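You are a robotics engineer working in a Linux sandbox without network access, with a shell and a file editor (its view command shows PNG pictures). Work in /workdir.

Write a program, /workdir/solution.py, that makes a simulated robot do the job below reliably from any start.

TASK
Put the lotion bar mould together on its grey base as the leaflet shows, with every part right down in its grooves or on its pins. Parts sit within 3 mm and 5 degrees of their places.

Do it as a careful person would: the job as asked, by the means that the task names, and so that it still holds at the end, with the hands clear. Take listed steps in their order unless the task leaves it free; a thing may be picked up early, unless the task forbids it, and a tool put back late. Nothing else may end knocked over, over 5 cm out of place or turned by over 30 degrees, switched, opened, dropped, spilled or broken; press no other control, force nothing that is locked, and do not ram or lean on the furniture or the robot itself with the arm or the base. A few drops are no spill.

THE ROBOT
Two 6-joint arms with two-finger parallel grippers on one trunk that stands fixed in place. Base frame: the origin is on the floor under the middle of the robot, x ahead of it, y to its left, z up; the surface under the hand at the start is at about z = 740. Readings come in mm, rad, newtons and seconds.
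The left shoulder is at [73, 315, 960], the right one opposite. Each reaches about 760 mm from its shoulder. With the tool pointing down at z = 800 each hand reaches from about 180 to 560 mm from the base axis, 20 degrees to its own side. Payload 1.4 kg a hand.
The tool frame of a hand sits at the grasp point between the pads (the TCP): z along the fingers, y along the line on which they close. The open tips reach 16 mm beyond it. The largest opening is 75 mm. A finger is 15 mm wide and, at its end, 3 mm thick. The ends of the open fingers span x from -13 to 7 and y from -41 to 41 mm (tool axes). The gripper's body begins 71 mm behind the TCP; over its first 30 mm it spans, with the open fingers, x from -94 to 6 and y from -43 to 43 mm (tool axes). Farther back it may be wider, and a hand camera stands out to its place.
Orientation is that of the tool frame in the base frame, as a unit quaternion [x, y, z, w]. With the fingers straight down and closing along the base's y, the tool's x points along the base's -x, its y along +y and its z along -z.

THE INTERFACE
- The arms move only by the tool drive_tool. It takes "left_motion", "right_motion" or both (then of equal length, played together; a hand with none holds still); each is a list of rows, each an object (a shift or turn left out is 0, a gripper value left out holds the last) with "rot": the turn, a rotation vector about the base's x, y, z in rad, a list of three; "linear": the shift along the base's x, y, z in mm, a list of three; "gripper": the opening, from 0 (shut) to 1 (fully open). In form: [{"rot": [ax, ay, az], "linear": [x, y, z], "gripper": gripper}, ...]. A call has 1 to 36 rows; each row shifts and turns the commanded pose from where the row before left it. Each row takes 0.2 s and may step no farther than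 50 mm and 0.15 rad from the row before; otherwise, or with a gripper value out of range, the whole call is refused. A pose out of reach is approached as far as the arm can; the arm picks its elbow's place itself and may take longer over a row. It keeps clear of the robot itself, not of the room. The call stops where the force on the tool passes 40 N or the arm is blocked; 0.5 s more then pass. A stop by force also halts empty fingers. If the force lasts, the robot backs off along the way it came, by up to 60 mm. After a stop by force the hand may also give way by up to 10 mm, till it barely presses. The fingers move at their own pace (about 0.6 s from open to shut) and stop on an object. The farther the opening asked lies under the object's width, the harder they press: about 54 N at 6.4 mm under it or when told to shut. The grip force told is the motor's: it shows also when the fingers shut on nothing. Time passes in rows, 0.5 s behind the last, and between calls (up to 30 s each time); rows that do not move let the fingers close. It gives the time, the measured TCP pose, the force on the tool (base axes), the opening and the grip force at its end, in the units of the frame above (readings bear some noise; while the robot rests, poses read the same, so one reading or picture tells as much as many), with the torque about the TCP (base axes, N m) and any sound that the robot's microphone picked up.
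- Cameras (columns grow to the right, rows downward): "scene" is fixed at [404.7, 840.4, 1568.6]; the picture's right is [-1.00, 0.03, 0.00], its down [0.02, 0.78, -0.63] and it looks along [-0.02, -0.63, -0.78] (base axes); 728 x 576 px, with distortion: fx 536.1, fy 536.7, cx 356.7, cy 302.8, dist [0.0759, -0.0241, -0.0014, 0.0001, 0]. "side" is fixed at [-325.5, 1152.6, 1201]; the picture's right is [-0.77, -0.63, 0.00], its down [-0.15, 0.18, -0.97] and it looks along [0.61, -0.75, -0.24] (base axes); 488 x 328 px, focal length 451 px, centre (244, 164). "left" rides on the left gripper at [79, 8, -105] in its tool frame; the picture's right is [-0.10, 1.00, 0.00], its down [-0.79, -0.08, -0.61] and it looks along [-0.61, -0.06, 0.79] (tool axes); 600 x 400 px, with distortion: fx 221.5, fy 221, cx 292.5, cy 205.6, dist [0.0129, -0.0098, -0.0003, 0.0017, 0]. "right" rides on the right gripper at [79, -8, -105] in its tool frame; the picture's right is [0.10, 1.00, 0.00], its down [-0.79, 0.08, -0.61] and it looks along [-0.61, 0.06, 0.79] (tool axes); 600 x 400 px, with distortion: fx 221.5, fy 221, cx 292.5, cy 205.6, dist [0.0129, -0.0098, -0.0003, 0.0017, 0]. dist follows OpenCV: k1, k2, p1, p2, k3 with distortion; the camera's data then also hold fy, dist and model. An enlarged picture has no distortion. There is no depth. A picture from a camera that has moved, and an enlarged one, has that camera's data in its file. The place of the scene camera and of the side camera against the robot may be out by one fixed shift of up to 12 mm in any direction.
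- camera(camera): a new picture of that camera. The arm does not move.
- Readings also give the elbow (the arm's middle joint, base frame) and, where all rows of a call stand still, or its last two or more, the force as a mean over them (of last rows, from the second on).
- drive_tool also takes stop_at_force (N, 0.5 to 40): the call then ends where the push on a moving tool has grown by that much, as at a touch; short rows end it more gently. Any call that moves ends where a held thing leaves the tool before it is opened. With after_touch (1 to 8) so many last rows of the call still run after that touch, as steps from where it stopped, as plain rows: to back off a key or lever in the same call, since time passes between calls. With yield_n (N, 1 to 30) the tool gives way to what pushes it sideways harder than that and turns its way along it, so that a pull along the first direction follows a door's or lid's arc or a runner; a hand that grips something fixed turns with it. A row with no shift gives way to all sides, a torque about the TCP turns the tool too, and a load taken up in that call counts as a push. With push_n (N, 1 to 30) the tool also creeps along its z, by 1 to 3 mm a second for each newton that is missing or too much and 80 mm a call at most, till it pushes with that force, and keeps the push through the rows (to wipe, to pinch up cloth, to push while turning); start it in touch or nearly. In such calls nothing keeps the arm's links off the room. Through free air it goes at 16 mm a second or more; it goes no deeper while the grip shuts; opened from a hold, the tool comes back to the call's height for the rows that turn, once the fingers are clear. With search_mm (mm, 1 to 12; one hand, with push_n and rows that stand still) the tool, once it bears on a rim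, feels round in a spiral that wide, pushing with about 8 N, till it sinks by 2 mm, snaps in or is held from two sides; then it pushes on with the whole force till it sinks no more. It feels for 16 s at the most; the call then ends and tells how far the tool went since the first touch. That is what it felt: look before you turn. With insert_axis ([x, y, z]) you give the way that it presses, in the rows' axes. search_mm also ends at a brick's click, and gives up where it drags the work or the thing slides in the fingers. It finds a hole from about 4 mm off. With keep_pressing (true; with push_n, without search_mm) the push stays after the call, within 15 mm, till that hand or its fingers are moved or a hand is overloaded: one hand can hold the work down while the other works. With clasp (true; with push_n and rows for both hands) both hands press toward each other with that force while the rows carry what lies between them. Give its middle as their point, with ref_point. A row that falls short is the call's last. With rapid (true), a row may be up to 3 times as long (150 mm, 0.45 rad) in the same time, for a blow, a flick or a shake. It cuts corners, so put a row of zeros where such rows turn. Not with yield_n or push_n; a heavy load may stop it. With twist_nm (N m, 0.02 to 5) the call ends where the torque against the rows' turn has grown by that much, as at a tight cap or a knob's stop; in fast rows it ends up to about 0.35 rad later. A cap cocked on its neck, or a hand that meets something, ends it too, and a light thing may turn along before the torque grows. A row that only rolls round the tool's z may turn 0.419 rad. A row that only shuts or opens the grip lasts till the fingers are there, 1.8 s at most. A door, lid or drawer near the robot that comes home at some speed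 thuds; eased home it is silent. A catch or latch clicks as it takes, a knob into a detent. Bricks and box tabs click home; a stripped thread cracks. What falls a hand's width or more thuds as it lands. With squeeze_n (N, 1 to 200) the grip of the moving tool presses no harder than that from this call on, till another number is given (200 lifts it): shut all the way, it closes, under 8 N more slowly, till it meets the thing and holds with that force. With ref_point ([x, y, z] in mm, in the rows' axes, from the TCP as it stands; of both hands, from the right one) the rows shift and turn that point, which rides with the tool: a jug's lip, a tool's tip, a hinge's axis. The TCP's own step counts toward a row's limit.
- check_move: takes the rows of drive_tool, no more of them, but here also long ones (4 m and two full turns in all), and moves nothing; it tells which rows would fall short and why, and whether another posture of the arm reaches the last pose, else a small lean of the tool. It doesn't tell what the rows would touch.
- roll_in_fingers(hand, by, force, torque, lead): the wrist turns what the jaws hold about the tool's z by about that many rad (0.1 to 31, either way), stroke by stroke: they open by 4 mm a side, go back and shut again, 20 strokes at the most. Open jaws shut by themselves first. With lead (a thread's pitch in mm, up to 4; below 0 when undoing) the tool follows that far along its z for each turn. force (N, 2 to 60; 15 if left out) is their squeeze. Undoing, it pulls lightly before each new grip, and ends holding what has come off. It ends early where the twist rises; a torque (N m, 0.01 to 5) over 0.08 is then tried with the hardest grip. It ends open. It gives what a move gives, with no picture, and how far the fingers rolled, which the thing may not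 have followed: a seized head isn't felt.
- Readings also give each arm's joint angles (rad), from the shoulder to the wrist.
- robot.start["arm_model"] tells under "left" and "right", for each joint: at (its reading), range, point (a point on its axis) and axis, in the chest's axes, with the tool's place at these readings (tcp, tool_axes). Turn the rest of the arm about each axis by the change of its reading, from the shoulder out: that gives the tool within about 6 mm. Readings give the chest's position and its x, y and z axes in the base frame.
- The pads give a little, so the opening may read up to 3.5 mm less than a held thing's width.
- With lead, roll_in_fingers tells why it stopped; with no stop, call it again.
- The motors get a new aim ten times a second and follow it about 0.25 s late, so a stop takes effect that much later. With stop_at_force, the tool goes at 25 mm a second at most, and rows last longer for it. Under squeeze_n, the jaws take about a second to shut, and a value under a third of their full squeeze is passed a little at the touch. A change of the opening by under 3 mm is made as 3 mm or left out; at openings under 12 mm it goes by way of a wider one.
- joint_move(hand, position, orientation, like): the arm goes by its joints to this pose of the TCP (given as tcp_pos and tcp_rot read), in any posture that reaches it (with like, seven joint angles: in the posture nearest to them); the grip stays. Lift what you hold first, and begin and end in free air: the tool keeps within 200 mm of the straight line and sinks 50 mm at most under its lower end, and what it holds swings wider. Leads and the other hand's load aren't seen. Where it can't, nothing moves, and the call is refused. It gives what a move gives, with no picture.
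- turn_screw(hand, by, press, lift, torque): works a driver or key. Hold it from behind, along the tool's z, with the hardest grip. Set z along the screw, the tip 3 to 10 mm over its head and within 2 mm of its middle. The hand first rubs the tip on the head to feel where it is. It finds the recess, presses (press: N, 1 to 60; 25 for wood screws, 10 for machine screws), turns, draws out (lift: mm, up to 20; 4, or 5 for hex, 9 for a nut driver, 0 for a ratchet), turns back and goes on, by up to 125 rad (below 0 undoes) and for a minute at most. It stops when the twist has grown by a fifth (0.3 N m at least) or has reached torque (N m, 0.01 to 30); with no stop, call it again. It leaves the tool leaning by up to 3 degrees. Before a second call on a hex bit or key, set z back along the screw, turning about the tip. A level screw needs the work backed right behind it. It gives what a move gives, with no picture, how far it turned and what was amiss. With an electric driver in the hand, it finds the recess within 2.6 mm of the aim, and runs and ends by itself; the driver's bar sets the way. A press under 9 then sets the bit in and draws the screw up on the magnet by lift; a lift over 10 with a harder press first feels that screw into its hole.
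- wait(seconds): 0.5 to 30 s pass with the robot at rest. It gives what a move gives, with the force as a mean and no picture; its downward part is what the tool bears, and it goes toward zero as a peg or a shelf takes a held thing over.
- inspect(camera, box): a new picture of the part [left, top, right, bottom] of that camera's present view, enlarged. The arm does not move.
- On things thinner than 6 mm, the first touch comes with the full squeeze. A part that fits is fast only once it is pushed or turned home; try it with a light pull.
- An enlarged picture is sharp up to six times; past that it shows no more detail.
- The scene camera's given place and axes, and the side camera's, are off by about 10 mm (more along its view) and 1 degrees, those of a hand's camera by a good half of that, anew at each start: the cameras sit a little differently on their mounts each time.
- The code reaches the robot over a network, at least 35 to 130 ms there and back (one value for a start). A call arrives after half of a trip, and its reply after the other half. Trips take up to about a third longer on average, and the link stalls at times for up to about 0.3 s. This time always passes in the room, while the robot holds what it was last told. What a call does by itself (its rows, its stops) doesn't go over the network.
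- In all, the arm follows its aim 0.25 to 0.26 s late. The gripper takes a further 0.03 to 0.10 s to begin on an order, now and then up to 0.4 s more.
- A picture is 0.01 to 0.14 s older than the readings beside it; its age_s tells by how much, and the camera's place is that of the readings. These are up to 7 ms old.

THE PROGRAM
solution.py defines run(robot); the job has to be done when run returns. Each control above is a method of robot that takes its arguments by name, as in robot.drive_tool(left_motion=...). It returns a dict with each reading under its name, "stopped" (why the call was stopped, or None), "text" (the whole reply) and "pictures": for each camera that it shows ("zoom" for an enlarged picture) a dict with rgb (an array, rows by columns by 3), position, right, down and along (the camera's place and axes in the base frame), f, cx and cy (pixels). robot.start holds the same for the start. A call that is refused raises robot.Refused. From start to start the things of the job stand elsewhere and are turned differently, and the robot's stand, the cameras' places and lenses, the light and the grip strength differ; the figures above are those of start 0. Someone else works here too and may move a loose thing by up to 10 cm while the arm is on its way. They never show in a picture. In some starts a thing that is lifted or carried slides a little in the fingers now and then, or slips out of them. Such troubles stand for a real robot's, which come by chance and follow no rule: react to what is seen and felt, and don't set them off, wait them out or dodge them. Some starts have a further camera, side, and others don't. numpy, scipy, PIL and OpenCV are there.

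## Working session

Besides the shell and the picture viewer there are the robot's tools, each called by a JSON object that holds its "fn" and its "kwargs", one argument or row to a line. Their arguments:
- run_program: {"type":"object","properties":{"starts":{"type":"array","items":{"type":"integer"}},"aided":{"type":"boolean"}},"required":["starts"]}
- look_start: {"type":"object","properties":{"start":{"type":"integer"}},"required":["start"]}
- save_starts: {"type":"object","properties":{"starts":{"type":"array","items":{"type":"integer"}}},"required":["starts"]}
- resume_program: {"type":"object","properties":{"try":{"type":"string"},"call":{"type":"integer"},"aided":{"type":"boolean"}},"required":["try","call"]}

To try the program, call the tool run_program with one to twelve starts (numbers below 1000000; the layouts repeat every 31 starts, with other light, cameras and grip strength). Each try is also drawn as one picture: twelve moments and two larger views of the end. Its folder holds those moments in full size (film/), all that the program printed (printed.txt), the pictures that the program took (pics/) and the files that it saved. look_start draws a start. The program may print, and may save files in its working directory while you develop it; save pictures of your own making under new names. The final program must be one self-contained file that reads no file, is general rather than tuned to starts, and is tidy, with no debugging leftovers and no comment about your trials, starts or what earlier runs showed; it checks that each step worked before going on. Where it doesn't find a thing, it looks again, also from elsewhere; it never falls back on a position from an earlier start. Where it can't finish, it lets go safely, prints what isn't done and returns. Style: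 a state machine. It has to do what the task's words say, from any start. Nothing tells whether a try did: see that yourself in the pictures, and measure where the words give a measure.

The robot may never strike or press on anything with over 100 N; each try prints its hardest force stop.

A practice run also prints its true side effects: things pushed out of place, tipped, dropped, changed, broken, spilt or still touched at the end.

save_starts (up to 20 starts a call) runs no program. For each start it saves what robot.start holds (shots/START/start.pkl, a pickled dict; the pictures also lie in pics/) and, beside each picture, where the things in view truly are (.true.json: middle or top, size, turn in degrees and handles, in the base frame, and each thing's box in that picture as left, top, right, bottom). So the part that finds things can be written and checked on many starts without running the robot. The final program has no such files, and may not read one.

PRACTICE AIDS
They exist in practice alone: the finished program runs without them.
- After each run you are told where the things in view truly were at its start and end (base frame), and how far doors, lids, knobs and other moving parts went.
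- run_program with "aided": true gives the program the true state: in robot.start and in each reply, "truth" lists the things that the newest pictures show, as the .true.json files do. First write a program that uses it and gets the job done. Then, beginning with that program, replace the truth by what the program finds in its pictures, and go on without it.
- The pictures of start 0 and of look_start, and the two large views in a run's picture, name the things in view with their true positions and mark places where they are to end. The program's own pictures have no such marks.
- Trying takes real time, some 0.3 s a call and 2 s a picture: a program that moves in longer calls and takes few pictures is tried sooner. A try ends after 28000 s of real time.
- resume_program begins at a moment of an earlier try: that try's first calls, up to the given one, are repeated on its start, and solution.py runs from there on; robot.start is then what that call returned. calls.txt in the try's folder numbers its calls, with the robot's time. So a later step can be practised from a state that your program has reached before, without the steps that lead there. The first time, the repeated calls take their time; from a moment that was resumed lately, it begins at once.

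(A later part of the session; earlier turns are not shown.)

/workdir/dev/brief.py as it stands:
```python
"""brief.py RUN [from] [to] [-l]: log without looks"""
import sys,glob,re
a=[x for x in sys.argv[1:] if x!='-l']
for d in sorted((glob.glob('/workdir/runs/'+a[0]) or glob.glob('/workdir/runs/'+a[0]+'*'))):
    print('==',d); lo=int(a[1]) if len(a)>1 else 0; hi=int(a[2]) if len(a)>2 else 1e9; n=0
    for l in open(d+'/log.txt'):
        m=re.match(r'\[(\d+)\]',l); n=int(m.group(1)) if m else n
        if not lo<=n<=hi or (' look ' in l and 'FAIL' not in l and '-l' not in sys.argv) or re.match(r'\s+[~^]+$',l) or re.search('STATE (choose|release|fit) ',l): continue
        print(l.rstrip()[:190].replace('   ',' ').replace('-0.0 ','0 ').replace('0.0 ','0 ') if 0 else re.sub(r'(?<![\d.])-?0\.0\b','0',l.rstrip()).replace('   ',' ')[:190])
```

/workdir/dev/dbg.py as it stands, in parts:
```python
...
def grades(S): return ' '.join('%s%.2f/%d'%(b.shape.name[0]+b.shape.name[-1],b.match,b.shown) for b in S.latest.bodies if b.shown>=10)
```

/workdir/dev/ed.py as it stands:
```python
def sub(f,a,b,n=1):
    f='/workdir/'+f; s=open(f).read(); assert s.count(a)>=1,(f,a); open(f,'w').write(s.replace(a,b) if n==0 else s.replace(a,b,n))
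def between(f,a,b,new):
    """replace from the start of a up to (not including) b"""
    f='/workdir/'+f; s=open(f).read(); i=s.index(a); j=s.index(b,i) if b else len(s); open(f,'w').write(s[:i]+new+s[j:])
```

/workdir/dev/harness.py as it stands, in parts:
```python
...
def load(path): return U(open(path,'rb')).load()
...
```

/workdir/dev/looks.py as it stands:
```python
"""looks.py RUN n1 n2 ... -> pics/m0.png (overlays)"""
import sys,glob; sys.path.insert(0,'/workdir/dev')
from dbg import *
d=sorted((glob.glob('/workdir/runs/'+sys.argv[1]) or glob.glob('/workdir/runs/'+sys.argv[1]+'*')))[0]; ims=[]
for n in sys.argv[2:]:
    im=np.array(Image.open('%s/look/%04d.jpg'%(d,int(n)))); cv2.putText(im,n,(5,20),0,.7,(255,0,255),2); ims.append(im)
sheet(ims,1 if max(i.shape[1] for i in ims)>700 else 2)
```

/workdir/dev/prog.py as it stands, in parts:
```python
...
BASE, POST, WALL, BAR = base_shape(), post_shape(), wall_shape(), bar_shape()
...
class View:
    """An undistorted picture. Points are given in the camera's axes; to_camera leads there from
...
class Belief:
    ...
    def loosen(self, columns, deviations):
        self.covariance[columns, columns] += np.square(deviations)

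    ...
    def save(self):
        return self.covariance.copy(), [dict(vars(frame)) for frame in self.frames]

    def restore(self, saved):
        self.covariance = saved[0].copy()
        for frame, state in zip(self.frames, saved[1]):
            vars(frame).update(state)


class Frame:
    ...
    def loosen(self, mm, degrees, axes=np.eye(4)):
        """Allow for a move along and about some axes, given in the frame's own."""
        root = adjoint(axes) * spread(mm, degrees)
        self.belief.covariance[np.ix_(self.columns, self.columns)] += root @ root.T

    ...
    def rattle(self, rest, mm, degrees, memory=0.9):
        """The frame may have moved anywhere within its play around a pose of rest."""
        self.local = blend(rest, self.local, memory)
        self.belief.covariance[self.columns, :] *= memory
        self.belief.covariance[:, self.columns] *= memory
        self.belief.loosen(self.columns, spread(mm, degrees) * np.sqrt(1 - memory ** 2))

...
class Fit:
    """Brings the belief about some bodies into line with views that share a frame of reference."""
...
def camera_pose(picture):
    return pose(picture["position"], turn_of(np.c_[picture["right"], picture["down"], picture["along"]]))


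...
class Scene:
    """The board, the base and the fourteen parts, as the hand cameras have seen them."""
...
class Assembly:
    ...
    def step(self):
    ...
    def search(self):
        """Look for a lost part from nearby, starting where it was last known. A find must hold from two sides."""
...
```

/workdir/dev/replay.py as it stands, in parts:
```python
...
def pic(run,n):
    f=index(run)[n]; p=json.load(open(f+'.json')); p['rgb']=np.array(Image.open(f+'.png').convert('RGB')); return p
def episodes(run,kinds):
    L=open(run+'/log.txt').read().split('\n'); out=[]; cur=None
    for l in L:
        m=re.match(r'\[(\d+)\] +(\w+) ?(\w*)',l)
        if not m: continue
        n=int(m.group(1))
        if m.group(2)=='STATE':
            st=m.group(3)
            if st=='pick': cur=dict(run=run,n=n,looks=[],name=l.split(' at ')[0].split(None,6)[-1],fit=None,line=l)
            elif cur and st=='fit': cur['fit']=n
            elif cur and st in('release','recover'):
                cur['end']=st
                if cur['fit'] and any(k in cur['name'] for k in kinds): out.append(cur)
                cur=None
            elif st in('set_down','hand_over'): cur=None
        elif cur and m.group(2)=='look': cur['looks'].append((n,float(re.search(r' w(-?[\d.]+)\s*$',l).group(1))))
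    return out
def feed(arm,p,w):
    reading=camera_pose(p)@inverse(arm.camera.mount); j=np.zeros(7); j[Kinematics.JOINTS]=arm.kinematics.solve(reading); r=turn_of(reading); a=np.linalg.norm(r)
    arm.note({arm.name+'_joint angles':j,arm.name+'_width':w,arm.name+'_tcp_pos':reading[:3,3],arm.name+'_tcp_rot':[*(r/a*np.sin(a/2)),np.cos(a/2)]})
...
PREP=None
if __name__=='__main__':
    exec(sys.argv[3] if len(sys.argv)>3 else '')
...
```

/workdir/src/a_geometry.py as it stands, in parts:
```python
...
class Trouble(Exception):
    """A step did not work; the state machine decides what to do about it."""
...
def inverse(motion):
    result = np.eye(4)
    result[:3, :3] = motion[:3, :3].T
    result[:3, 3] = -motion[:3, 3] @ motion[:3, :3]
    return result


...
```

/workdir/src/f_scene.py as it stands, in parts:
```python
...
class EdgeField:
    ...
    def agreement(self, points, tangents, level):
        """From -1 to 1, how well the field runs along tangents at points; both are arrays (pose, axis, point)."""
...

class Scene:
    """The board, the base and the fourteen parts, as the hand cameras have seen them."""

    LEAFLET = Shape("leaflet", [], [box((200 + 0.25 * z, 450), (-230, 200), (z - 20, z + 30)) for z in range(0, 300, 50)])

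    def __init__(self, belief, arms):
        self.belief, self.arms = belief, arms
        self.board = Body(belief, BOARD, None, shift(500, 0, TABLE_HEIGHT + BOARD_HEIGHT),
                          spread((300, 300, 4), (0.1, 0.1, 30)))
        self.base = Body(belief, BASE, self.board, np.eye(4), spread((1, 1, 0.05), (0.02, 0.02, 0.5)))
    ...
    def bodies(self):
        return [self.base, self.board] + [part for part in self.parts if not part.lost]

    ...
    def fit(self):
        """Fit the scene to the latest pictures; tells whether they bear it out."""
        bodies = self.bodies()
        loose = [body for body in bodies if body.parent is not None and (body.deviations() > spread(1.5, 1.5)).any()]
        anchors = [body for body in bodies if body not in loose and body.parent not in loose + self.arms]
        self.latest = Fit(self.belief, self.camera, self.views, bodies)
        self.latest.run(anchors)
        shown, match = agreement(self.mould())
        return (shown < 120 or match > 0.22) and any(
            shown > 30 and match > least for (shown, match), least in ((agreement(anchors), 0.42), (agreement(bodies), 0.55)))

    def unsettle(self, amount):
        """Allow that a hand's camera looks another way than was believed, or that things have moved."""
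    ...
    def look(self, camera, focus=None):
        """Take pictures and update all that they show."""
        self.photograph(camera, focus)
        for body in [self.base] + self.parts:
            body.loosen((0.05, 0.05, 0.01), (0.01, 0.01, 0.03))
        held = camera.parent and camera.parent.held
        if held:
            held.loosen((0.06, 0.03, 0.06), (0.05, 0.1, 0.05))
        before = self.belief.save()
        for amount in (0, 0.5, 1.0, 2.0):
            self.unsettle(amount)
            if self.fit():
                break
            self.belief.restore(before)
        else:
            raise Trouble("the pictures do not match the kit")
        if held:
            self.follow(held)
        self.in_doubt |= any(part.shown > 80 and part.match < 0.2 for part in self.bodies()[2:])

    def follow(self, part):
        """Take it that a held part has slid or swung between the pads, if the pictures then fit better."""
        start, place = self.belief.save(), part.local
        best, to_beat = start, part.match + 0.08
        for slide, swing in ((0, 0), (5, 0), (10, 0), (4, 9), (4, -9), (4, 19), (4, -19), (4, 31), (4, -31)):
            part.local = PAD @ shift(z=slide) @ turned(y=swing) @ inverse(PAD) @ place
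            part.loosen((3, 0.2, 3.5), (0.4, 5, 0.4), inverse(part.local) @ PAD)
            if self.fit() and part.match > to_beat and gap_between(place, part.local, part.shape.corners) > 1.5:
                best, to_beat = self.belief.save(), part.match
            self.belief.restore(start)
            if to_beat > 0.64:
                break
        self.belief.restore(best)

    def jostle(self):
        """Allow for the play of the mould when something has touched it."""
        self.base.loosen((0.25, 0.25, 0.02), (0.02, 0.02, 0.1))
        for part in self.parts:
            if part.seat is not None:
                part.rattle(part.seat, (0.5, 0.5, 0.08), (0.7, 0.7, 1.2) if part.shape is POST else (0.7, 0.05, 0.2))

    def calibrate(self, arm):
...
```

```bash
cd /workdir; python3 dev/brief.py 025_start3 86 100 -l | head -30;  python3 dev/brief.py 025_start3 222 275 -l | head -60; cat dev/dbg.py
```

```text
== /workdir/runs/025_start3
[87] look l  be0.91/280 bd0.58/272 ct0.82/206 wl0.88/43 wl0.95/26 tr0.90/244 pr0.88/161 tr0.73/47 pr0.98/10 lr0.99/49 tip [ 84.2 -88.1  46.9] w15.1
[87] move to (-1.5 -1.5 5.3 | 1.0 -1.0 0) got (0 -0.3 6.2 | 1.5 -1.4 0.1) hand (-8.3 0 47.6 | 0.2 -29.3 0.8) m0.82/206 Fz -0.6
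[90] look l  be0.92/278 bd0.62/269 ct0.75/167 wl0.93/31 wl0.99/19 tr0.89/246 pr0.90/138 tr0.68/43 lr0.91/29 tip [ 85.3 -87.1  40.8] w15.1
[90] move to (0 0 -3.0 | 0 0 0) got (0.4 -0.1 0 | 0.2 -0.1 0) hand (-8.3 -0.1 47.6 | 0.2 -29.4 0.8) m0.75/167 Fz 1.5
[93] look l  be0.88/278 bd0.55/268 ct0.78/178 wl0.90/33 wl1.00/20 tr0.91/249 pr0.88/143 tr0.71/46 lr0.95/32 tip [ 85.5 -87.2  42.7] w15.1
[96] look l  be0.93/283 bd0.52/236 ct0.61/322 wl0.93/32 wl0.99/18 tr0.90/237 pr0.89/138 tr0.67/44 lr0.95/29 tip [ 85.2 -86.8  40. ] w24.2
[99] look l  be0.90/272 bd0.65/338 ct0.36/301 wl0.82/68 wl0.90/28 tr0.92/301 pr0.85/115 tr0.80/45 pr0.83/21 lr0.66/21 lr0.82/85 tip [ 85.4 -87.2  85. ] w24.2
[99] PRINT Trouble in state release: the corner post is not where it was
[99] STATE recover t=157 real=289
[99] STATE survey t=157 real=289
== /workdir/runs/025_start3
[222] look l  be0.83/326 bd0.56/234 ct0.90/434 ct0.74/97 wl0.79/188 wl0.78/101 wl0.93/33 wl0.77/52 tr0.75/10 tip [-90.1  86. 86.1] w24.2
[222] STATE pick t=308 real=504 left corner post at (27.8 391.8 0 | -0.1 0 -0.1) seat (87.0 87.0 8.0 | 0 0 0) cost 7 approach (-8.2 0 47.9 | 0 -29.0 0) open 30 depth 34
[225] look l  bd0.82/393 ct0.88/248 wl0.75/99 wl0.93/103 wl0.82/200 tip [133.  392.6 102.8] w30.2
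[228] look l  bd0.86/408 ct0.90/331 wl0.80/86 wl0.88/129 wl0.86/213 tip [132.9 394.5  79.4] w30.2
[231] look l  bd0.85/414 ct0.89/321 wl0.79/84 wl0.88/128 wl0.88/215 tip [132.3 395.9  79. ] w30.2
[234] look l  bd0.42/433 ct0.25/233 wl0.80/84 wl0.52/163 wl0.74/215 tip [130.8 395.7  73.6] w30.2
[234] PRINT Trouble in state pick: the corner post is not where it was
[234] STATE recover t=318 real=514
[234] STATE survey t=318 real=514
[237] look s  be0.91/168 bd0.87/570 ct0.69/21 ct0.85/10 wl0.82/187 wl0.82/229 wl0.78/119 wl0.90/281 tr0.98/35 pr0.95/14 tr0.92/13 pr0.76/12 lr0.97/31
[239] look s  be0.65/61 bd0.88/492 wl0.77/139 wl0.80/194 wl0.74/255 wl0.87/243 tr0.97/20 pr0.94/12 tr0.93/13 pr0.75/12 lr1.00/30
[241] look s  be0.65/171 bd0.90/356 ct0.87/74 ct0.87/67 wl0.86/37 wl0.67/52 wl0.81/64 tr0.99/106 pr0.92/43 tr0.96/51 pr0.80/38 lr0.62/68 lr0.97/168
[243] look s  be0.66/294 bd0.89/370 ct0.77/61 ct0.88/66 ct0.84/57 wl0.82/217 wl0.81/259 wl0.92/206 tr0.97/77 pr0.87/40 tr0.97/48 pr0.77/36 lr0.55/47 lr0.89/77
[243] STATE search t=324 real=525
[246] look l  be0.77/37 bd0.82/351 wl0.93/117 wl0.80/183 wl0.90/205 tr0.99/22 pr0.72/22 tr1.00/22 tip [ 47.2 431.1 138.5] w74.4
[246] guess corner post near [ 28. 392.] score 9.4 match 0.86 par 19 (29.2 390.0 0.7 | -1.9 -1.4 0.3) mid [ 28. 391.  34.]
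[249] look l  bd0.79/288 wl0.86/91 wl0.93/342 tip [ 86.6 319.4 138.8] w74.4
[249] guess corner post near [ 28. 392.] score 9.7 match 0.82 par 65 (28.6 390.4 0.4 | -1.1 -0.9 0.1) mid [ 28. 391.  34.]
[249] STATE search t=339 real=542
[252] look l  be0.91/11 bd0.82/246 ct0.61/39 wl0.91/68 wl0.80/130 wl0.92/151 tip [ -7.7 495.1 139.9] w74.4
[252] guess wall near [-65. 491.] score 10.5 match 0.80 par 83 (-64.7 490.7 32.7 | 55.2 171.0 0.5) mid [-65. 491.  12.]
[255] look l  bd0.69/305 ct0.69/79 wl0.76/29 tip [ 21.2 445.9 141.8] w74.4
[255] guess wall near [-65. 491.] score 9.3 match 0.75 par 77 (-64.7 490.6 -9.0 | -0.4 0.1 144.3) mid [-65. 491.  12.]
[255] STATE pick t=360 real=574 left corner post at (27.2 391.7 -2.8 | -0.3 -1.5 -0.2) seat (87.0 87.0 8.0 | 0 0 0) cost 5 approach (-8.2 0 47.9 | 0 -29.0 0) open 30 depth 34
[258] look l  bd0.87/388 ct0.55/215 wl0.77/96 wl0.93/120 wl0.87/204 tip [128.1 398.9 105.5] w30.0
[261] look l  bd0.86/430 ct0.40/215 wl0.77/84 wl0.88/155 wl0.90/211 tip [128.8 398.5  73.6] w30.0
[261] PRINT Trouble in state pick: the corner post is not where it was
[261] STATE recover t=374 real=584
[261] STATE survey t=374 real=584
[264] look s  be0.92/167 bd0.87/569 ct0.69/21 ct0.86/11 wl0.80/184 wl0.80/229 wl0.76/122 wl0.87/282 tr0.98/35 pr0.95/14 tr0.93/13 pr0.75/12 lr1.00/30
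[266] look s  be0.65/61 bd0.88/492 wl0.77/140 wl0.80/194 wl0.73/261 wl0.83/243 tr0.97/20 pr0.94/12 tr0.92/13 pr0.75/12 lr1.00/30
[268] look s  be0.65/169 bd0.91/356 ct0.88/74 ct0.88/67 wl0.85/36 wl0.67/52 wl0.81/64 tr0.98/106 pr0.92/43 tr0.95/51 pr0.82/37 lr0.62/67 lr0.97/168
[270] look s  be0.63/294 bd0.88/370 ct0.82/62 ct0.86/65 ct0.84/57 wl0.82/215 wl0.80/258 wl0.92/206 tr0.97/77 pr0.90/40 tr0.96/48 pr0.77/36 lr0.51/47 lr0.89/77
[270] STATE search t=380 real=596
[273] look l  be0.77/41 bd0.84/323 wl0.91/121 wl0.78/172 wl0.85/201 tr0.99/24 pr0.73/23 tr1.00/24 tip [ 45.3 429.2 139.1] w74.6
[273] guess corner post near [ 27. 392.] score 9.0 match 0.85 par 20 (27.9 391.8 -0.4 | 0.3 0.2 0.6) mid [ 28. 392.  33.]
import os; os.environ.setdefault('OMP_NUM_THREADS','1'); os.environ.setdefault('OPENBLAS_NUM_THREADS','1')
import numpy as np, cv2, pickle, time
cv2.setNumThreads(1)
from PIL import Image
np.set_printoptions(precision=2,suppress=True,linewidth=220)
def und(p):
    if 'dist' not in p: return p
    p=dict(p); K=np.array([[p['f'],0,p['cx']-.5],[0,p['fy'],p['cy']-.5],[0,0,1]]); K2=K.copy(); K2[1,1]=p['f']
    p['rgb']=cv2.undistort(np.ascontiguousarray(p['rgb']),K,np.array(p['dist'],float),None,K2); return p
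def overlay(fit,k=1.5):
    import prog
    out=[]
    for s in fit.samples:
        im=cv2.resize(s.view.image.astype(np.uint8)[:396 if s.view.size[0]<700 else 576],None,fx=k,fy=k,interpolation=cv2.INTER_CUBIC)
        c=s.contrast(8); o,h=prog.nearest_peaks(c[:,5:12]); ok=(abs(o)<1.2)&(h>np.minimum(1.5+2.5*np.median(c,1),11))
        for u,n,g,w in zip((s.pixels+.5)*k-.5,s.normals,ok,s.weights):
            t=n[::-1]*(1,-1)*1.2; cv2.line(im,tuple(((u-t)*8).round().astype(int)),tuple(((u+t)*8).round().astype(int)),(0,0,255) if w<1 else (0,190,0) if g else (255,0,0),1,cv2.LINE_8,3)
        out.append(im)
    return out
def sheet(ims,cols,name='/workdir/pics/m0.png'):
    h=max(i.shape[0] for i in ims); w=max(i.shape[1] for i in ims); W=np.zeros((h*(-(-len(ims)//cols)),w*cols,3),np.uint8)
    for k,i in enumerate(ims): W[k//cols*h:k//cols*h+i.shape[0],k%cols*w:k%cols*w+i.shape[1]]=i
    Image.fromarray(W).save(name)
def grades(S): return ' '.join('%s%.2f/%d'%(b.shape.name[0]+b.shape.name[-1],b.match,b.shown) for b in S.latest.bodies if b.shown>=10)
```

```bash
cd /workdir; python3 dev/looks.py 025_start3 231 234 261 99
```

```text
(no output)
```

View /workdir/pics/m0.png

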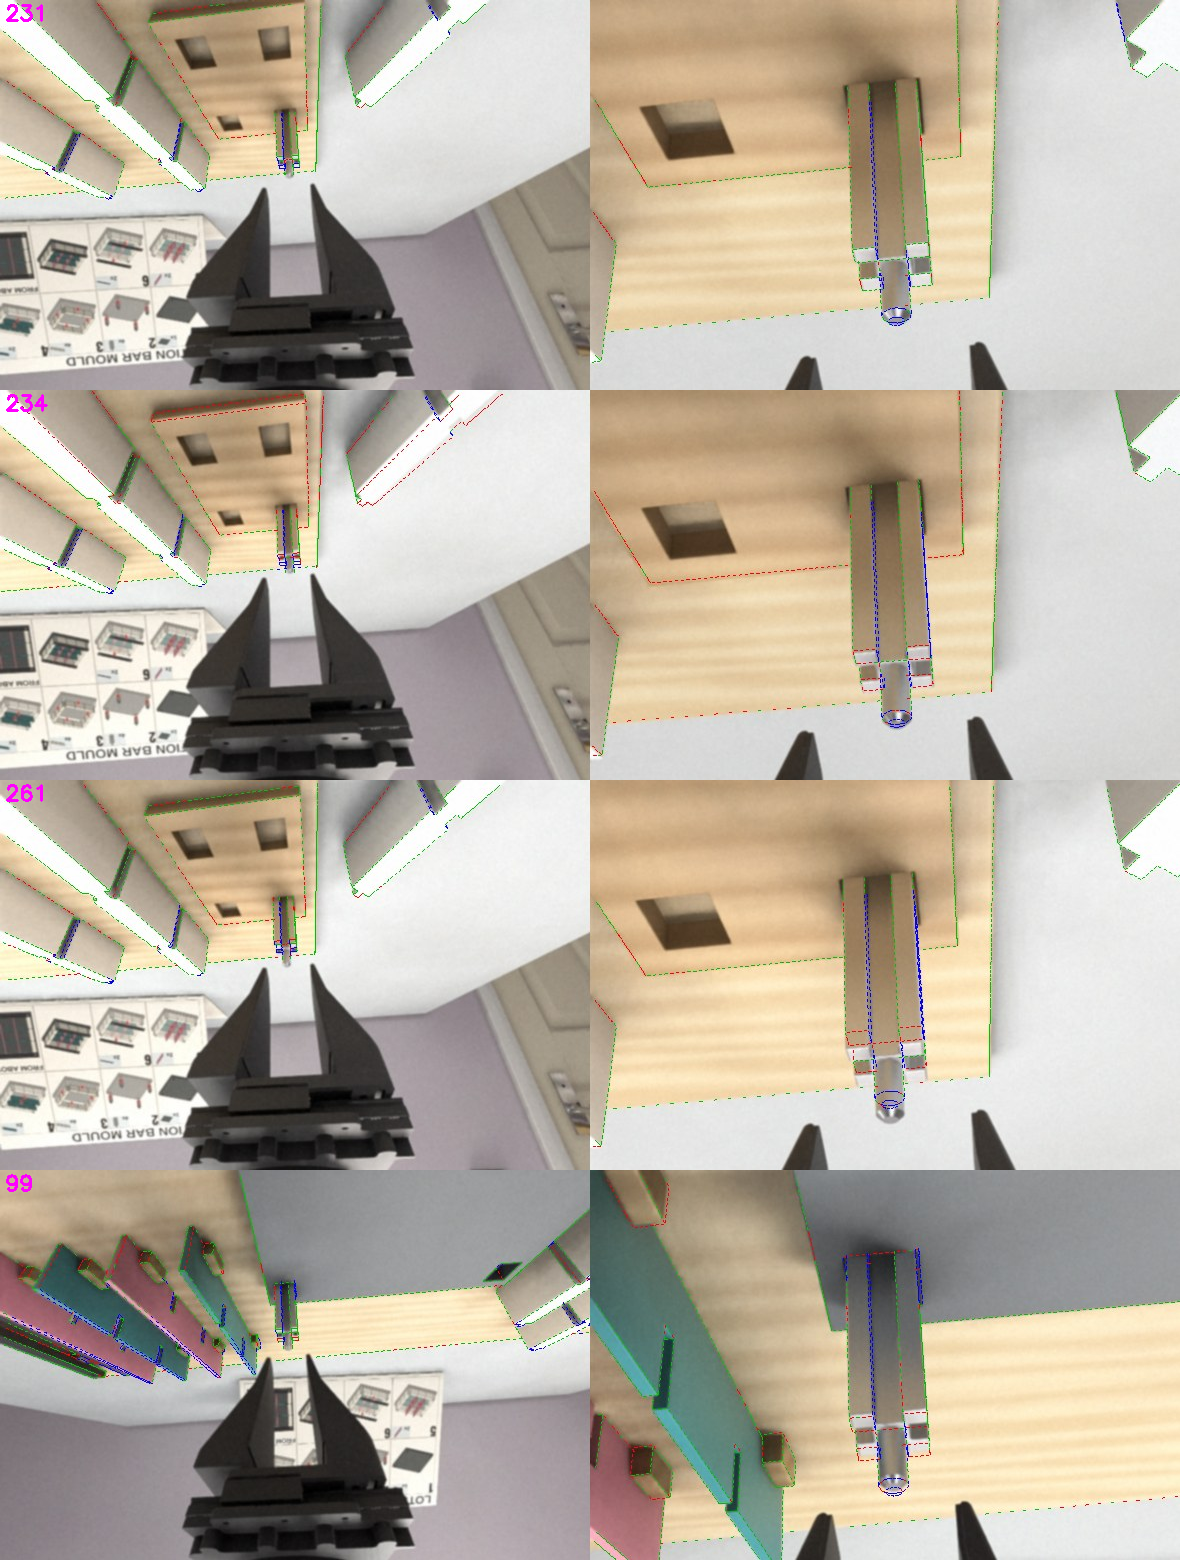

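```bash
cd /workdir; cp -r src /tmp/src_bak4; cat dev/ed.py dev/build.py; cat > dev/again.py <<'EOF'
"""again.py RUN n_end [code]: replay the states leading to look n_end on the recorded pictures"""
from replay import *
class End(BaseException): pass
def again(run,n_end,back=0,quiet=False,save=None):
    run=sorted(glob.glob('/workdir/runs/'+run))[0]
    cks=[(int(os.path.basename(f)[:4]),os.path.getmtime(f),f) for f in glob.glob(run+'/ck/*.pkl')]
    cks=sorted(c for c in cks if c[0]<n_end); n0,_,f=cks[-1-back]
    looks=[]
    for l in open(run+'/log.txt'):
        m=re.match(r'\[(\d+)\] +look (\w)',l)
        if m and n0<int(m.group(1))<=n_end:
            w=re.search(r' w(-?[\d.]+)',l); looks.append((int(m.group(1)),m.group(2),float(w.group(1)) if w else 0,l))
    class R: Refused=KeyError; n=0; last={}
    harness.RB=R; A=harness.load(f); S=A.scene; pos=[0]; moved=set()
    def upd(arm):
        for n,c,w,_ in looks[pos[0]:]:
            if c==arm.name[0]: feed(arm,pic(run,n),w); return
    def drive(rows,free=True):
        for arm in rows: upd(arm)
    prog.drive=drive
    for arm in S.arms:
        def grip(o,arm=arm): arm.opening=o; upd(arm)
        arm.grip=grip
    out=[]
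    def photograph(camera,focus=None):
        if pos[0]>=len(looks): raise End
        n,c,w,l=looks[pos[0]]
        if c!=camera.name[0]: print('diverged'); raise End
        it=iter([pic(run,n-1),pic(run,n)] if focus is not None else [pic(run,n)])
        def picture(region=None):
            p=next(it)
            if camera.parent: camera.parent.reading=camera_pose(p)@inverse(camera.mount)
            return View(p)
        camera.picture=picture; Scene.photograph(S,camera,focus); pos[0]+=1
    def look(camera,focus=None):
        t=time.time()
        try: Scene.look(S,camera,focus); r=''
        except Trouble as e: r='FAIL'; raise
        finally:
            if sys.exc_info()[0] is not End:
                n,c,w,l=looks[pos[0]-1]; out.append((n,r,harness.grades(S)))
                if not quiet or n==n_end: print('was',l.split(' tip ')[0].rstrip()[:170].replace('   ',' ')); print('now [%d] look %s %s'%(n,c,r),harness.grades(S)[:150],'%.1fs'%(time.time()-t))
                if save and n==n_end: save(S)
    S.photograph=photograph; S.look=look
    try:
        while A.state and pos[0]<len(looks): A.step()
    except End: pass
    return A,out
if __name__=='__main__':
    exec(sys.argv[3] if len(sys.argv)>3 else '')
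    for n in sys.argv[2].split(','): again(sys.argv[1],int(n),quiet='-v' not in sys.argv)
EOF
cd dev; python3 again.py 025_start3 99,234,261,319,383,726,748
```

```text
def sub(f,a,b,n=1):
    f='/workdir/'+f; s=open(f).read(); assert s.count(a)>=1,(f,a); open(f,'w').write(s.replace(a,b) if n==0 else s.replace(a,b,n))
def between(f,a,b,new):
    """replace from the start of a up to (not including) b"""
    f='/workdir/'+f; s=open(f).read(); i=s.index(a); j=s.index(b,i) if b else len(s); open(f,'w').write(s[:i]+new+s[j:])
import glob
def source(): return ''.join(open(f).read() for f in sorted(glob.glob('/workdir/src/[a-z]_*.py')))
if __name__=='__main__': open('/workdir/dev/prog.py','w').write(source())
was [99] look l  be0.90/272 bd0.65/338 ct0.36/301 wl0.82/68 wl0.90/28 tr0.92/301 pr0.85/115 tr0.80/45 pr0.83/21 lr0.66/21 lr0.82/85
now [99] look l  be0.90/272 bd0.65/339 ct0.33/301 wl0.82/69 wl0.90/28 tr0.92/301 pr0.86/116 tr0.80/45 pr0.83/21 lr0.68/22 lr0.82/85 0.1s
Trouble in state release: the corner post is not where it was
was [234] look l  bd0.42/433 ct0.25/233 wl0.80/84 wl0.52/163 wl0.74/215
now [234] look l  bd0.41/431 ct0.37/235 wl0.78/84 wl0.50/162 wl0.63/214 0.1s
Trouble in state pick: the corner post is not where it was
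was [261] look l  bd0.86/430 ct0.40/215 wl0.77/84 wl0.88/155 wl0.90/211
now [261] look l  bd0.86/430 ct0.40/208 wl0.78/84 wl0.88/154 wl0.90/211 0.2s
Trouble in state pick: the corner post is not where it was
was [319] look l  be0.87/230 bd0.84/152 ct0.80/87 ct0.19/449 wl0.96/330 wl0.77/160 wl0.72/129 tr0.97/41
now [319] look l  be0.87/230 bd0.84/151 ct0.80/87 ct0.19/449 wl0.96/330 wl0.77/160 wl0.72/129 tr0.97/41 0.1s
Trouble in state release: the corner post is not where it was
was [383] look l  be0.96/324 bd0.73/218 ct0.86/16 ct0.71/106 ct0.83/262 wl0.32/176 tr0.97/55 pr0.84/13 pr0.96/11
now [383] look l  be0.96/327 bd0.71/218 ct0.87/19 ct0.65/106 ct0.83/256 wl0.46/175 tr0.97/55 pr0.84/13 pr0.96/11 0.1s
was [726] look r  be0.80/192 bd0.67/972 ct0.70/139 wl0.97/39 wl0.69/93 pr0.37/204 pr0.86/283 lr0.92/203 lr0.77/152
now [726] look r  be0.80/192 bd0.67/973 ct0.71/141 wl0.97/39 wl0.71/93 pr0.83/203 pr0.86/283 lr0.92/203 lr0.77/152 0.2s
was [748] look r  be0.81/196 bd0.69/975 ct0.70/144 wl0.97/41 wl0.74/98 pr0.37/187 pr0.91/270 lr0.93/195 lr0.82/152
now [748] look r  be0.81/195 bd0.68/942 ct0.71/143 wl0.97/41 wl0.72/97 pr0.37/188 pr0.92/272 lr0.92/196 lr0.82/152 0.2s
Trouble in state pick: the pink divider is not where it was
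```

```bash
cd /workdir; cat > /tmp/e1.py <<'EOF'
import sys; sys.path.insert(0,'/workdir/dev')
from ed import *
f='src/f_scene.py'
sub(f,'''        self.latest = Fit(self.belief, self.camera, self.views, bodies)
''','''        self.latest = Fit(self.belief, self.camera, self.views, bodies, [part for part in self.parts if part.lost])
''')
between(f,'''        before = self.belief.save()
        for amount in (0, 0.5, 1.0, 2.0):''','''    def follow(self''','''        before = self.belief.save()
        for amount in (0, 0.5, 1.0, 2.0):
            self.unsettle(amount)
            start = self.belief.save()
            if self.fit():
                break
            self.belief.restore(before)
        else:
            raise Trouble("the pictures do not match the kit")
        self.recapture(start)
        if held:
            self.follow(held)
        self.in_doubt |= any(part.shown > 80 and part.match < 0.2 for part in self.bodies()[2:])

    def recapture(self, start):
        """Fit anew from a start, with more freedom for the parts that match badly; keep that if it is clearly better."""
        strays = [part for part in self.bodies()[2:] if part.parent not in self.arms and part.shown > 30 and part.match < 0.5]
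        best, to_beat = self.belief.save(), max(0.45, agreement(strays)[1] + 0.15)
        for mm in (1.6, 2.0, 3.0) if strays else ():
            self.belief.restore(start)
            self.unsettle(0.1 * mm)
            for part in strays:
                if part.seat is None:
                    part.loosen(mm, mm)
                else:
                    part.rattle(part.seat, (mm, mm, 0.4), PLAY[part.shape] * 2, memory=0)
            if self.fit() and agreement(strays)[1] > to_beat:
                best, to_beat = self.belief.save(), agreement(strays)[1]
            if to_beat > 0.7:
                break
        self.belief.restore(best)

''')
sub(f,'''                part.rattle(part.seat, (0.5, 0.5, 0.08), (0.7, 0.7, 1.2) if part.shape is POST else (0.7, 0.05, 0.2))
''','''                part.rattle(part.seat, (0.5, 0.5, 0.08), sway(part.shape))
''')
sub(f,'PLAY[part.shape] * 2','2 * sway(part.shape)')
sub(f,'''class Scene:
''','''def sway(shape):
    """By how many degrees a part turns about its axes in its seat."""
    return np.array((0.7, 0.7, 1.2) if shape is POST else (0.7, 0.05, 0.2))


class Scene:
''')
EOF
python3 /tmp/e1.py; python3 dev/build.py; cd dev; python3 again.py 025_start3 99,234,261,319,383,726,748
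```

```text
was [99] look l  be0.90/272 bd0.65/338 ct0.36/301 wl0.82/68 wl0.90/28 tr0.92/301 pr0.85/115 tr0.80/45 pr0.83/21 lr0.66/21 lr0.82/85
now [99] look l  be0.92/263 bd0.65/341 ct0.88/289 wl0.82/69 wl0.90/28 tr0.93/298 pr0.85/114 tr0.80/45 pr0.83/21 lr0.61/21 lr0.82/85 0.4s
was [234] look l  bd0.42/433 ct0.25/233 wl0.80/84 wl0.52/163 wl0.74/215
now [234] look l  bd0.58/425 ct0.81/335 wl0.81/85 wl0.62/149 wl0.81/214 0.3s
was [261] look l  bd0.86/430 ct0.40/215 wl0.77/84 wl0.88/155 wl0.90/211
now [261] look l  bd0.88/425 ct0.83/229 wl0.77/83 wl0.88/156 wl0.91/210 0.3s
was [319] look l  be0.87/230 bd0.84/152 ct0.80/87 ct0.19/449 wl0.96/330 wl0.77/160 wl0.72/129 tr0.97/41
now [319] look l  be0.86/234 bd0.83/151 ct0.81/87 ct0.90/399 wl0.96/330 wl0.77/160 wl0.72/129 tr0.97/41 0.3s
was [383] look l  be0.96/324 bd0.73/218 ct0.86/16 ct0.71/106 ct0.83/262 wl0.32/176 tr0.97/55 pr0.84/13 pr0.96/11
now [383] look l  be0.96/324 bd0.70/219 ct0.71/20 ct0.63/106 ct0.83/253 wl0.86/165 tr0.97/55 pr0.84/14 tr0.91/12 pr0.99/10 0.3s
was [726] look r  be0.80/192 bd0.67/972 ct0.70/139 wl0.97/39 wl0.69/93 pr0.37/204 pr0.86/283 lr0.92/203 lr0.77/152
now [726] look r  be0.80/192 bd0.67/973 ct0.71/141 wl0.97/39 wl0.71/93 pr0.83/203 pr0.86/283 lr0.92/203 lr0.77/152 0.2s
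was [748] look r  be0.81/196 bd0.69/975 ct0.70/144 wl0.97/41 wl0.74/98 pr0.37/187 pr0.91/270 lr0.93/195 lr0.82/152
now [748] look r  be0.81/196 bd0.68/952 ct0.71/146 wl0.97/41 wl0.74/97 pr0.89/278 pr0.91/271 lr0.93/195 lr0.82/152 0.4s
```

```bash
cd /workdir; grep -h "PRINT" runs/025_start{1,10,11}/log.txt | head -40; python3 dev/brief.py 025_start4 606 760 -l | cut -c1-200 | head -70
```

```text
[816] PRINT Trouble in state search: a corner post is missing
[913] PRINT Trouble in state search: the pictures do not match the kit
[990] PRINT The mould is put together.
[849] PRINT Trouble in state search: a corner post is missing
[943] PRINT Trouble in state search: a corner post is missing
[1037] PRINT Trouble in state search: a corner post is missing
[1038] PRINT Not done: 1 of 4 corner posts are not in place.
[1038] PRINT Not done: 1 of 4 walls are not in place.
[1038] PRINT Not done: 1 of 2 lock bars are not in place.
[812] PRINT Trouble in state search: a wall is missing
[909] PRINT Trouble in state search: a corner post is missing
[1006] PRINT Trouble in state search: a corner post is missing
[1007] PRINT Not done: 1 of 4 corner posts are not in place.
[1007] PRINT Not done: 1 of 4 walls are not in place.
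[1007] PRINT Not done: 1 of 2 pink dividers are not in place.
[1007] PRINT Not done: 1 of 2 lock bars are not in place.
== /workdir/runs/025_start4
[608] look l  bd0.88/97 ct0.54/11 ct0.64/12 wl0.85/244 wl0.99/155 wl0.90/430 wl0.82/100 tr0.96/322 tr0.71/236 tip [-22.4 0.3  73.7] w17.7
[611] look l  bd0.66/41 ct0.52/57 wl0.83/199 wl0.96/202 wl0.85/393 wl0.64/54 tr0.93/310 tr0.50/248 tip [-30.3 1.9  44.3] w17.7
[614] look l  bd0.53/35 ct0.57/55 wl0.83/192 wl0.99/207 wl0.85/395 wl0.67/54 tr0.91/325 tr0.48/251 tip [-32.  0.6  42.7] w17.7
[617] look l FAIL bd0.53/35 ct0.57/55 wl0.83/192 wl0.99/207 wl0.85/395 wl0.67/54 tr0.91/325 tr0.48/251 tip [-25.9  -1.8  52.6] w4.4
[617] PRINT Trouble in state pick: the pictures do not match the kit
[617] STATE recover t=646 real=1008
[619] STATE survey t=650 real=1021
[622] look s  be0.86/176 bd0.74/535 ct0.79/43 ct0.90/44 wl0.79/39 wl0.94/194 wl0.92/36 wl0.82/37 tr0.77/26 pr0.94/25 pr0.96/25 lr0.97/23 lr0.94/50
[624] look s  be0.82/160 bd0.78/532 ct0.81/38 ct0.91/41 wl0.79/73 wl0.97/180 wl0.89/90 wl0.81/46 tr0.77/61 pr0.90/25 pr0.96/25 lr0.98/23 lr0.94/50
[626] look s  be0.70/63 bd0.86/624 ct0.89/23 ct0.84/13 wl0.75/83 wl0.99/52 wl0.91/35 wl0.86/191 tr0.83/89 pr0.97/209 pr0.99/202 lr0.96/144 lr0.81/213
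[628] look s  be0.84/205 bd0.86/572 ct0.92/26 ct0.81/57 ct0.75/31 ct0.87/52 wl0.77/122 wl0.99/224 wl0.62/154 wl0.95/183 tr0.80/111 pr0.97/181 pr0.98/84 lr0.98/23 lr0.94/50
[628] STATE route t=657 real=1040
[631] look l  bd0.80/240 ct0.80/31 ct0.53/27 wl0.88/293 wl0.87/324 wl0.86/182 tr0.83/258 pr0.85/70 tr0.77/197 pr0.84/56 lr0.92/42 tip [-28.2  -0.4 129.6] w3.1
[634] look l  bd0.71/169 ct0.62/27 ct0.77/37 wl0.85/297 wl0.96/398 wl0.86/179 tr0.92/300 pr0.89/47 tr0.87/199 pr0.80/39 lr0.91/25 tip [-27.7 0.7 101.4] w3.1
[634] move to (0.9 0.2 53.6 | 0 -5.0 0.1) got (1.7 -0.8 57.0 | 0 -4.8 0.3) hand (-4.7 0.2 40.0 | -0.3 -21.9 -0.2) m0.87/199 Fz -0.9
[637] look l  bd0.68/168 ct0.57/27 ct0.60/10 ct0.66/32 wl0.38/295 wl0.71/405 wl0.79/170 tr0.79/299 pr0.85/44 tr0.85/198 pr0.79/38 lr0.89/24 tip [-27.3 1.4  98.4] w3.1
[637] move to (0.9 0.2 53.6 | 0 -5.0 0.1) got (0.7 -0.3 55.4 | 0.1 -5.1 0.3) hand (-4.3 0.1 38.7 | -0.2 -21.6 -0.2) m0.85/198 Fz 0.3
[640] look l  bd0.68/152 ct0.64/26 ct0.72/25 ct0.63/30 wl0.77/303 wl1.00/20 wl0.95/406 wl0.74/161 tr0.92/320 pr0.87/39 tr0.85/198 pr0.97/27 lr1.00/22 tip [-26.1 1.3  87.3] w3.1
[640] move to (1.0 0.2 43.6 | 0 -5.0 0.1) got (0.3 0.9 45.1 | -0.3 -4.9 0.4) hand (-3.9 -0.1 37.8 | -0.1 -21.6 -0.2) m0.85/198 Fz 3.4
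[643] look l  bd0.58/144 ct0.55/24 ct0.88/38 ct0.58/24 wl0.80/305 wl1.00/45 wl0.84/404 wl0.72/148 tr0.91/324 pr0.88/37 tr0.86/193 pr0.89/26 lr1.00/21 tip [-26.2 2.3  83. ] w3.1
[643] move to (-1.1 0.1 40.5 | 0 -3.6 0.1) got (-1.2 0.9 40.9 | -0.3 -3.9 0.3) hand (-3.9 -0.1 37.7 | -0.1 -21.7 -0.2) m0.86/193 Fz -0.9
[646] look l  bd0.71/136 ct0.57/27 ct0.62/52 ct0.73/28 wl0.85/282 wl1.00/54 wl0.93/411 wl0.71/140 tr0.91/342 pr0.88/37 tr0.85/194 pr0.83/25 tip [-27.3 1. 77.5] w3.1
[646] move to (-1.5 0.1 34.2 | 0 -1.2 0.1) got (-0.7 -0.2 35.3 | -0.3 -1.7 -0.1) hand (-3.9 -0.1 37.7 | -0.1 -21.8 -0.2) m0.85/194 Fz -0.3
[649] look l  bd0.32/45 ct0.55/22 ct0.57/61 wl0.80/264 wl1.00/219 wl0.93/388 wl0.68/107 tr0.83/379 tr0.88/162 tip [-26.8  -0.4  43.1] w3.1
[649] move to (0 0 -3.0 | 0 0 0) got (0.2 0.2 0.9 | -0.1 -0.3 -0.1) hand (-3.9 -0.1 37.8 | -0.1 -21.7 -0.2) m0.88/162 Fz 2.8
[652] look l  bd0.72/44 ct0.75/23 ct0.39/67 wl0.81/263 wl0.97/217 wl0.96/393 wl0.78/108 tr0.83/381 tr0.88/165 tip [-27. -0.6  44.2] w3.1
[655] look l  bd0.30/46 ct0.67/22 ct0.71/69 wl0.78/261 wl0.94/219 wl0.95/381 wl0.83/96 tr0.84/376 tr0.61/250 tip [-26.8  -0.3  44.2] w13.1
[658] look l  bd0.83/156 ct0.66/29 ct0.70/43 ct0.78/19 wl0.80/270 wl1.00/54 wl0.93/417 wl0.78/139 tr0.80/357 pr0.87/28 tr0.60/255 tip [-26.4  -0.7  79.1] w13.1
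[658] STATE survey t=686 real=1095
[661] look s  be0.88/174 bd0.75/536 ct0.80/44 ct0.94/45 wl0.80/40 wl1.00/196 wl0.91/36 wl0.68/39 tr0.78/26 pr0.90/25 pr0.95/25 lr0.99/23 lr0.96/50
[663] look s  be0.84/161 bd0.79/532 ct0.73/36 ct0.89/44 wl0.81/75 wl0.99/181 wl0.77/87 wl0.68/48 tr0.84/63 pr0.94/25 pr0.95/25 lr0.98/23 lr0.94/50
[665] look s  be0.73/62 bd0.85/626 ct0.88/25 ct0.89/13 wl0.79/83 wl0.99/52 wl0.91/35 wl0.84/196 tr0.89/90 pr0.97/209 pr0.98/202 lr0.97/144 lr0.79/213
[667] look s  be0.87/206 bd0.85/572 ct0.90/26 ct0.78/57 ct0.78/31 ct0.87/53 wl0.80/124 wl0.99/225 wl0.90/158 wl0.85/182 tr0.83/112 pr0.97/181 pr0.98/84 lr0.98/23 lr0.94/50
[667] STATE search t=692 real=1104
[670] look l  be0.56/229 bd0.83/180 ct0.74/103 ct0.58/13 ct0.89/51 wl0.77/168 wl0.92/330 wl0.97/160 wl0.65/169 tr0.70/182 pr0.90/27 tip [-38.2  49.1 137.7] w75.0
[670] guess teal divider near [-137. -1.] score 16.2 match 0.88 par 19 (-148.5 -0.7 21.9 | 12.3 12.3 89.1) mid [-143. -1. 42.]
[673] look l  be0.25/226 bd0.67/444 ct0.75/87 ct0.62/82 wl0.97/167 wl0.80/114 wl0.97/298 wl0.80/132 tr0.62/147 pr0.82/59 pr0.89/34 lr0.77/39 lr0.76/67 tip [-83.3  -5.3 141.4] w75.0
[673] guess teal divider near [-137. -1.] score 15.6 match 0.82 par 60 (-148.5 -0.7 21.9 | 12.3 12.3 89.1) mid [-143. -1. 42.]
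[673] STATE pick t=712 real=1144 left teal divider at (-148.5 -0.7 21.9 | 12.3 12.3 89.1) seat (-27.0 0 20.0 | 0 0 90.0) cost 15 approach (3.8 0 38.0 | 31.3 0 177.3) open 18 depth 22
[676] look l  bd0.90/126 ct0.50/12 ct0.60/33 wl0.95/226 wl0.95/375 wl0.65/158 tr0.96/249 pr0.86/18 tr0.95/331 tip [-15.9  -1.  107.1] w18.0
[679] look l  bd0.93/97 ct0.78/11 wl0.85/238 wl1.00/31 wl0.81/452 wl0.75/99 tr0.96/326 pr0.88/10 tr0.73/241 tip [-23.8  -1.2  73.6] w18.0
[682] look l  bd0.85/34 ct0.52/67 wl0.82/192 wl0.99/212 wl0.84/411 wl0.62/55 tr0.92/312 tr0.50/258 tip [-31.9 1.8  43. ] w18.0
[685] look l  bd0.70/35 ct0.63/53 wl0.79/196 wl0.99/216 wl0.85/422 wl0.65/56 tr0.92/331 tr0.49/271 tip [-31.9  -0.9  42.6] w18.0
[686] PRINT Trouble in state pick: the fingers did not close on the teal divider
[686] STATE recover t=737 real=1164
[688] STATE survey t=740 real=1168
[691] look s  be0.88/175 bd0.74/534 ct0.72/45 ct0.92/45 wl0.45/42 wl0.98/192 wl0.91/35 wl0.79/39 tr0.67/27 pr0.90/25 pr0.95/25 lr0.98/23 lr0.96/50
[693] look s  be0.85/161 bd0.75/532 ct0.83/36 ct0.91/43 wl0.80/75 wl0.99/178 wl0.77/87 wl0.76/48 tr0.74/63 pr0.90/25 tr0.91/29 pr0.95/25 lr0.98/23 lr0.96/50
[695] look s  be0.71/70 bd0.85/626 ct0.78/24 ct0.90/15 wl0.55/81 wl0.99/53 wl0.91/35 wl0.56/191 tr0.80/91 pr0.97/209 tr0.86/59 pr0.98/202 lr0.96/144 lr0.80/213
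[697] look s  be0.87/205 bd0.86/572 ct0.87/24 ct0.84/58 ct0.73/29 ct0.91/54 wl0.68/122 wl1.00/223 wl0.90/157 wl0.64/180 tr0.78/113 pr0.96/181 tr0.90/62 pr0.98/84 lr0.98/23 lr0.94/50
[697] STATE pick t=746 real=1181 left teal divider at (-150.1 -1.4 21.8 | 13.8 14.1 89.1) seat (-27.0 0 20.0 | 0 0 90.0) cost 15 approach (3.8 0 38.0 | 31.3 0 177.3) open 18 depth 22
[700] look l  bd0.86/125 ct0.85/12 ct0.55/32 wl0.95/217 wl0.95/369 wl0.61/156 tr1.00/195 pr0.86/21 tr0.76/210 tip [-10.2  -0.7 110.5] w16.3
[703] look l  bd0.53/91 ct0.78/31 wl0.84/244 wl0.98/166 wl0.91/439 wl0.63/84 tr0.96/312 tr0.72/232 tip [-24.4 0.9  72.2] w16.3
[706] look l  bd0.82/35 ct0.60/53 wl0.82/194 wl0.99/215 wl0.85/418 wl0.63/46 tr0.81/332 tr0.35/266 tip [-32. -0.5  42.8] w16.3
[706] PRINT Trouble in state pick: the teal divider is not where it was
[706] STATE recover t=760 real=1193
[707] STATE survey t=762 real=1196
[710] look s  be0.89/175 bd0.73/534 ct0.81/45 ct0.97/52 wl0.80/41 wl1.00/198 wl0.91/35 wl0.74/40 tr0.70/26 pr0.90/25 pr0.95/25 lr0.98/23 lr0.98/50
[712] look s  be0.86/160 bd0.73/531 ct0.81/36 ct0.92/48 wl0.81/73 wl1.00/183 wl0.77/86 wl0.74/49 tr0.70/62 pr0.94/25 pr0.96/25 lr0.98/23 lr0.94/50
[714] look s  be0.73/70 bd0.85/627 ct0.85/27 ct0.90/17 wl0.78/82 wl0.99/55 wl0.91/35 wl0.73/200 tr0.82/90 pr0.96/208 pr0.98/202 lr0.96/144 lr0.79/213
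[716] look s  be0.87/206 bd0.86/573 ct0.88/26 ct0.89/58 ct0.73/29 ct0.91/60 wl0.81/123 wl0.99/228 wl0.90/156 wl0.75/186 tr0.74/114 pr0.97/181 pr0.97/84 lr0.98/23 lr0.96/50
[716] STATE search t=769 real=1206
[719] look l  be0.68/229 bd0.77/166 ct0.77/109 ct0.72/25 ct0.77/53 wl0.79/204 wl0.96/327 wl0.97/144 wl0.66/144 tr0.61/167 pr0.88/17 tip [-51.7  47.8 138.9] w74.8
[719] guess teal divider near [-150. -1.] score 14.9 match 0.87 par 21 (-149.3 -1.2 21.9 | 12.6 12.7 89.5) mid [-143. -1. 42.]
[722] look l  be0.26/227 bd0.66/457 ct0.81/87 ct0.67/89 wl0.97/153 wl0.83/115 wl0.96/300 wl0.81/125 tr0.39/94 pr0.92/59 pr0.93/34 lr0.77/39 lr0.75/68 tip [-83.6  -3.9 138.5] w74.8
[722] guess teal divider near [-150. -1.] score 14.9 match 0.81 par 60 (-149.2 -1.3 21.9 | 12.5 12.7 89.5) mid [-143. -1. 42.]
[722] STATE pick t=790 real=1254 left teal divider at (-149.2 -1.3 21.9 | 12.5 12.7 89.5) seat (-27.0 0 20.0 | 0 0 90.0) cost 15 approach (3.8 0 38.0 | 31.3 0 177.3) open 18 depth 22
[725] look l  bd0.89/126 ct0.83/11 ct0.64/34 wl0.95/227 wl0.95/379 wl0.75/161 tr0.96/237 pr0.86/19 tr0.97/241 tip [-14.3  -2.2 109.3] w17.9
[728] look l  bd0.85/96 ct0.84/14 wl0.84/245 wl1.00/149 wl0.92/442 wl0.79/87 tr0.97/322 tr0.74/224 tip [-23.9 0.2  73.7] w17.9
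```

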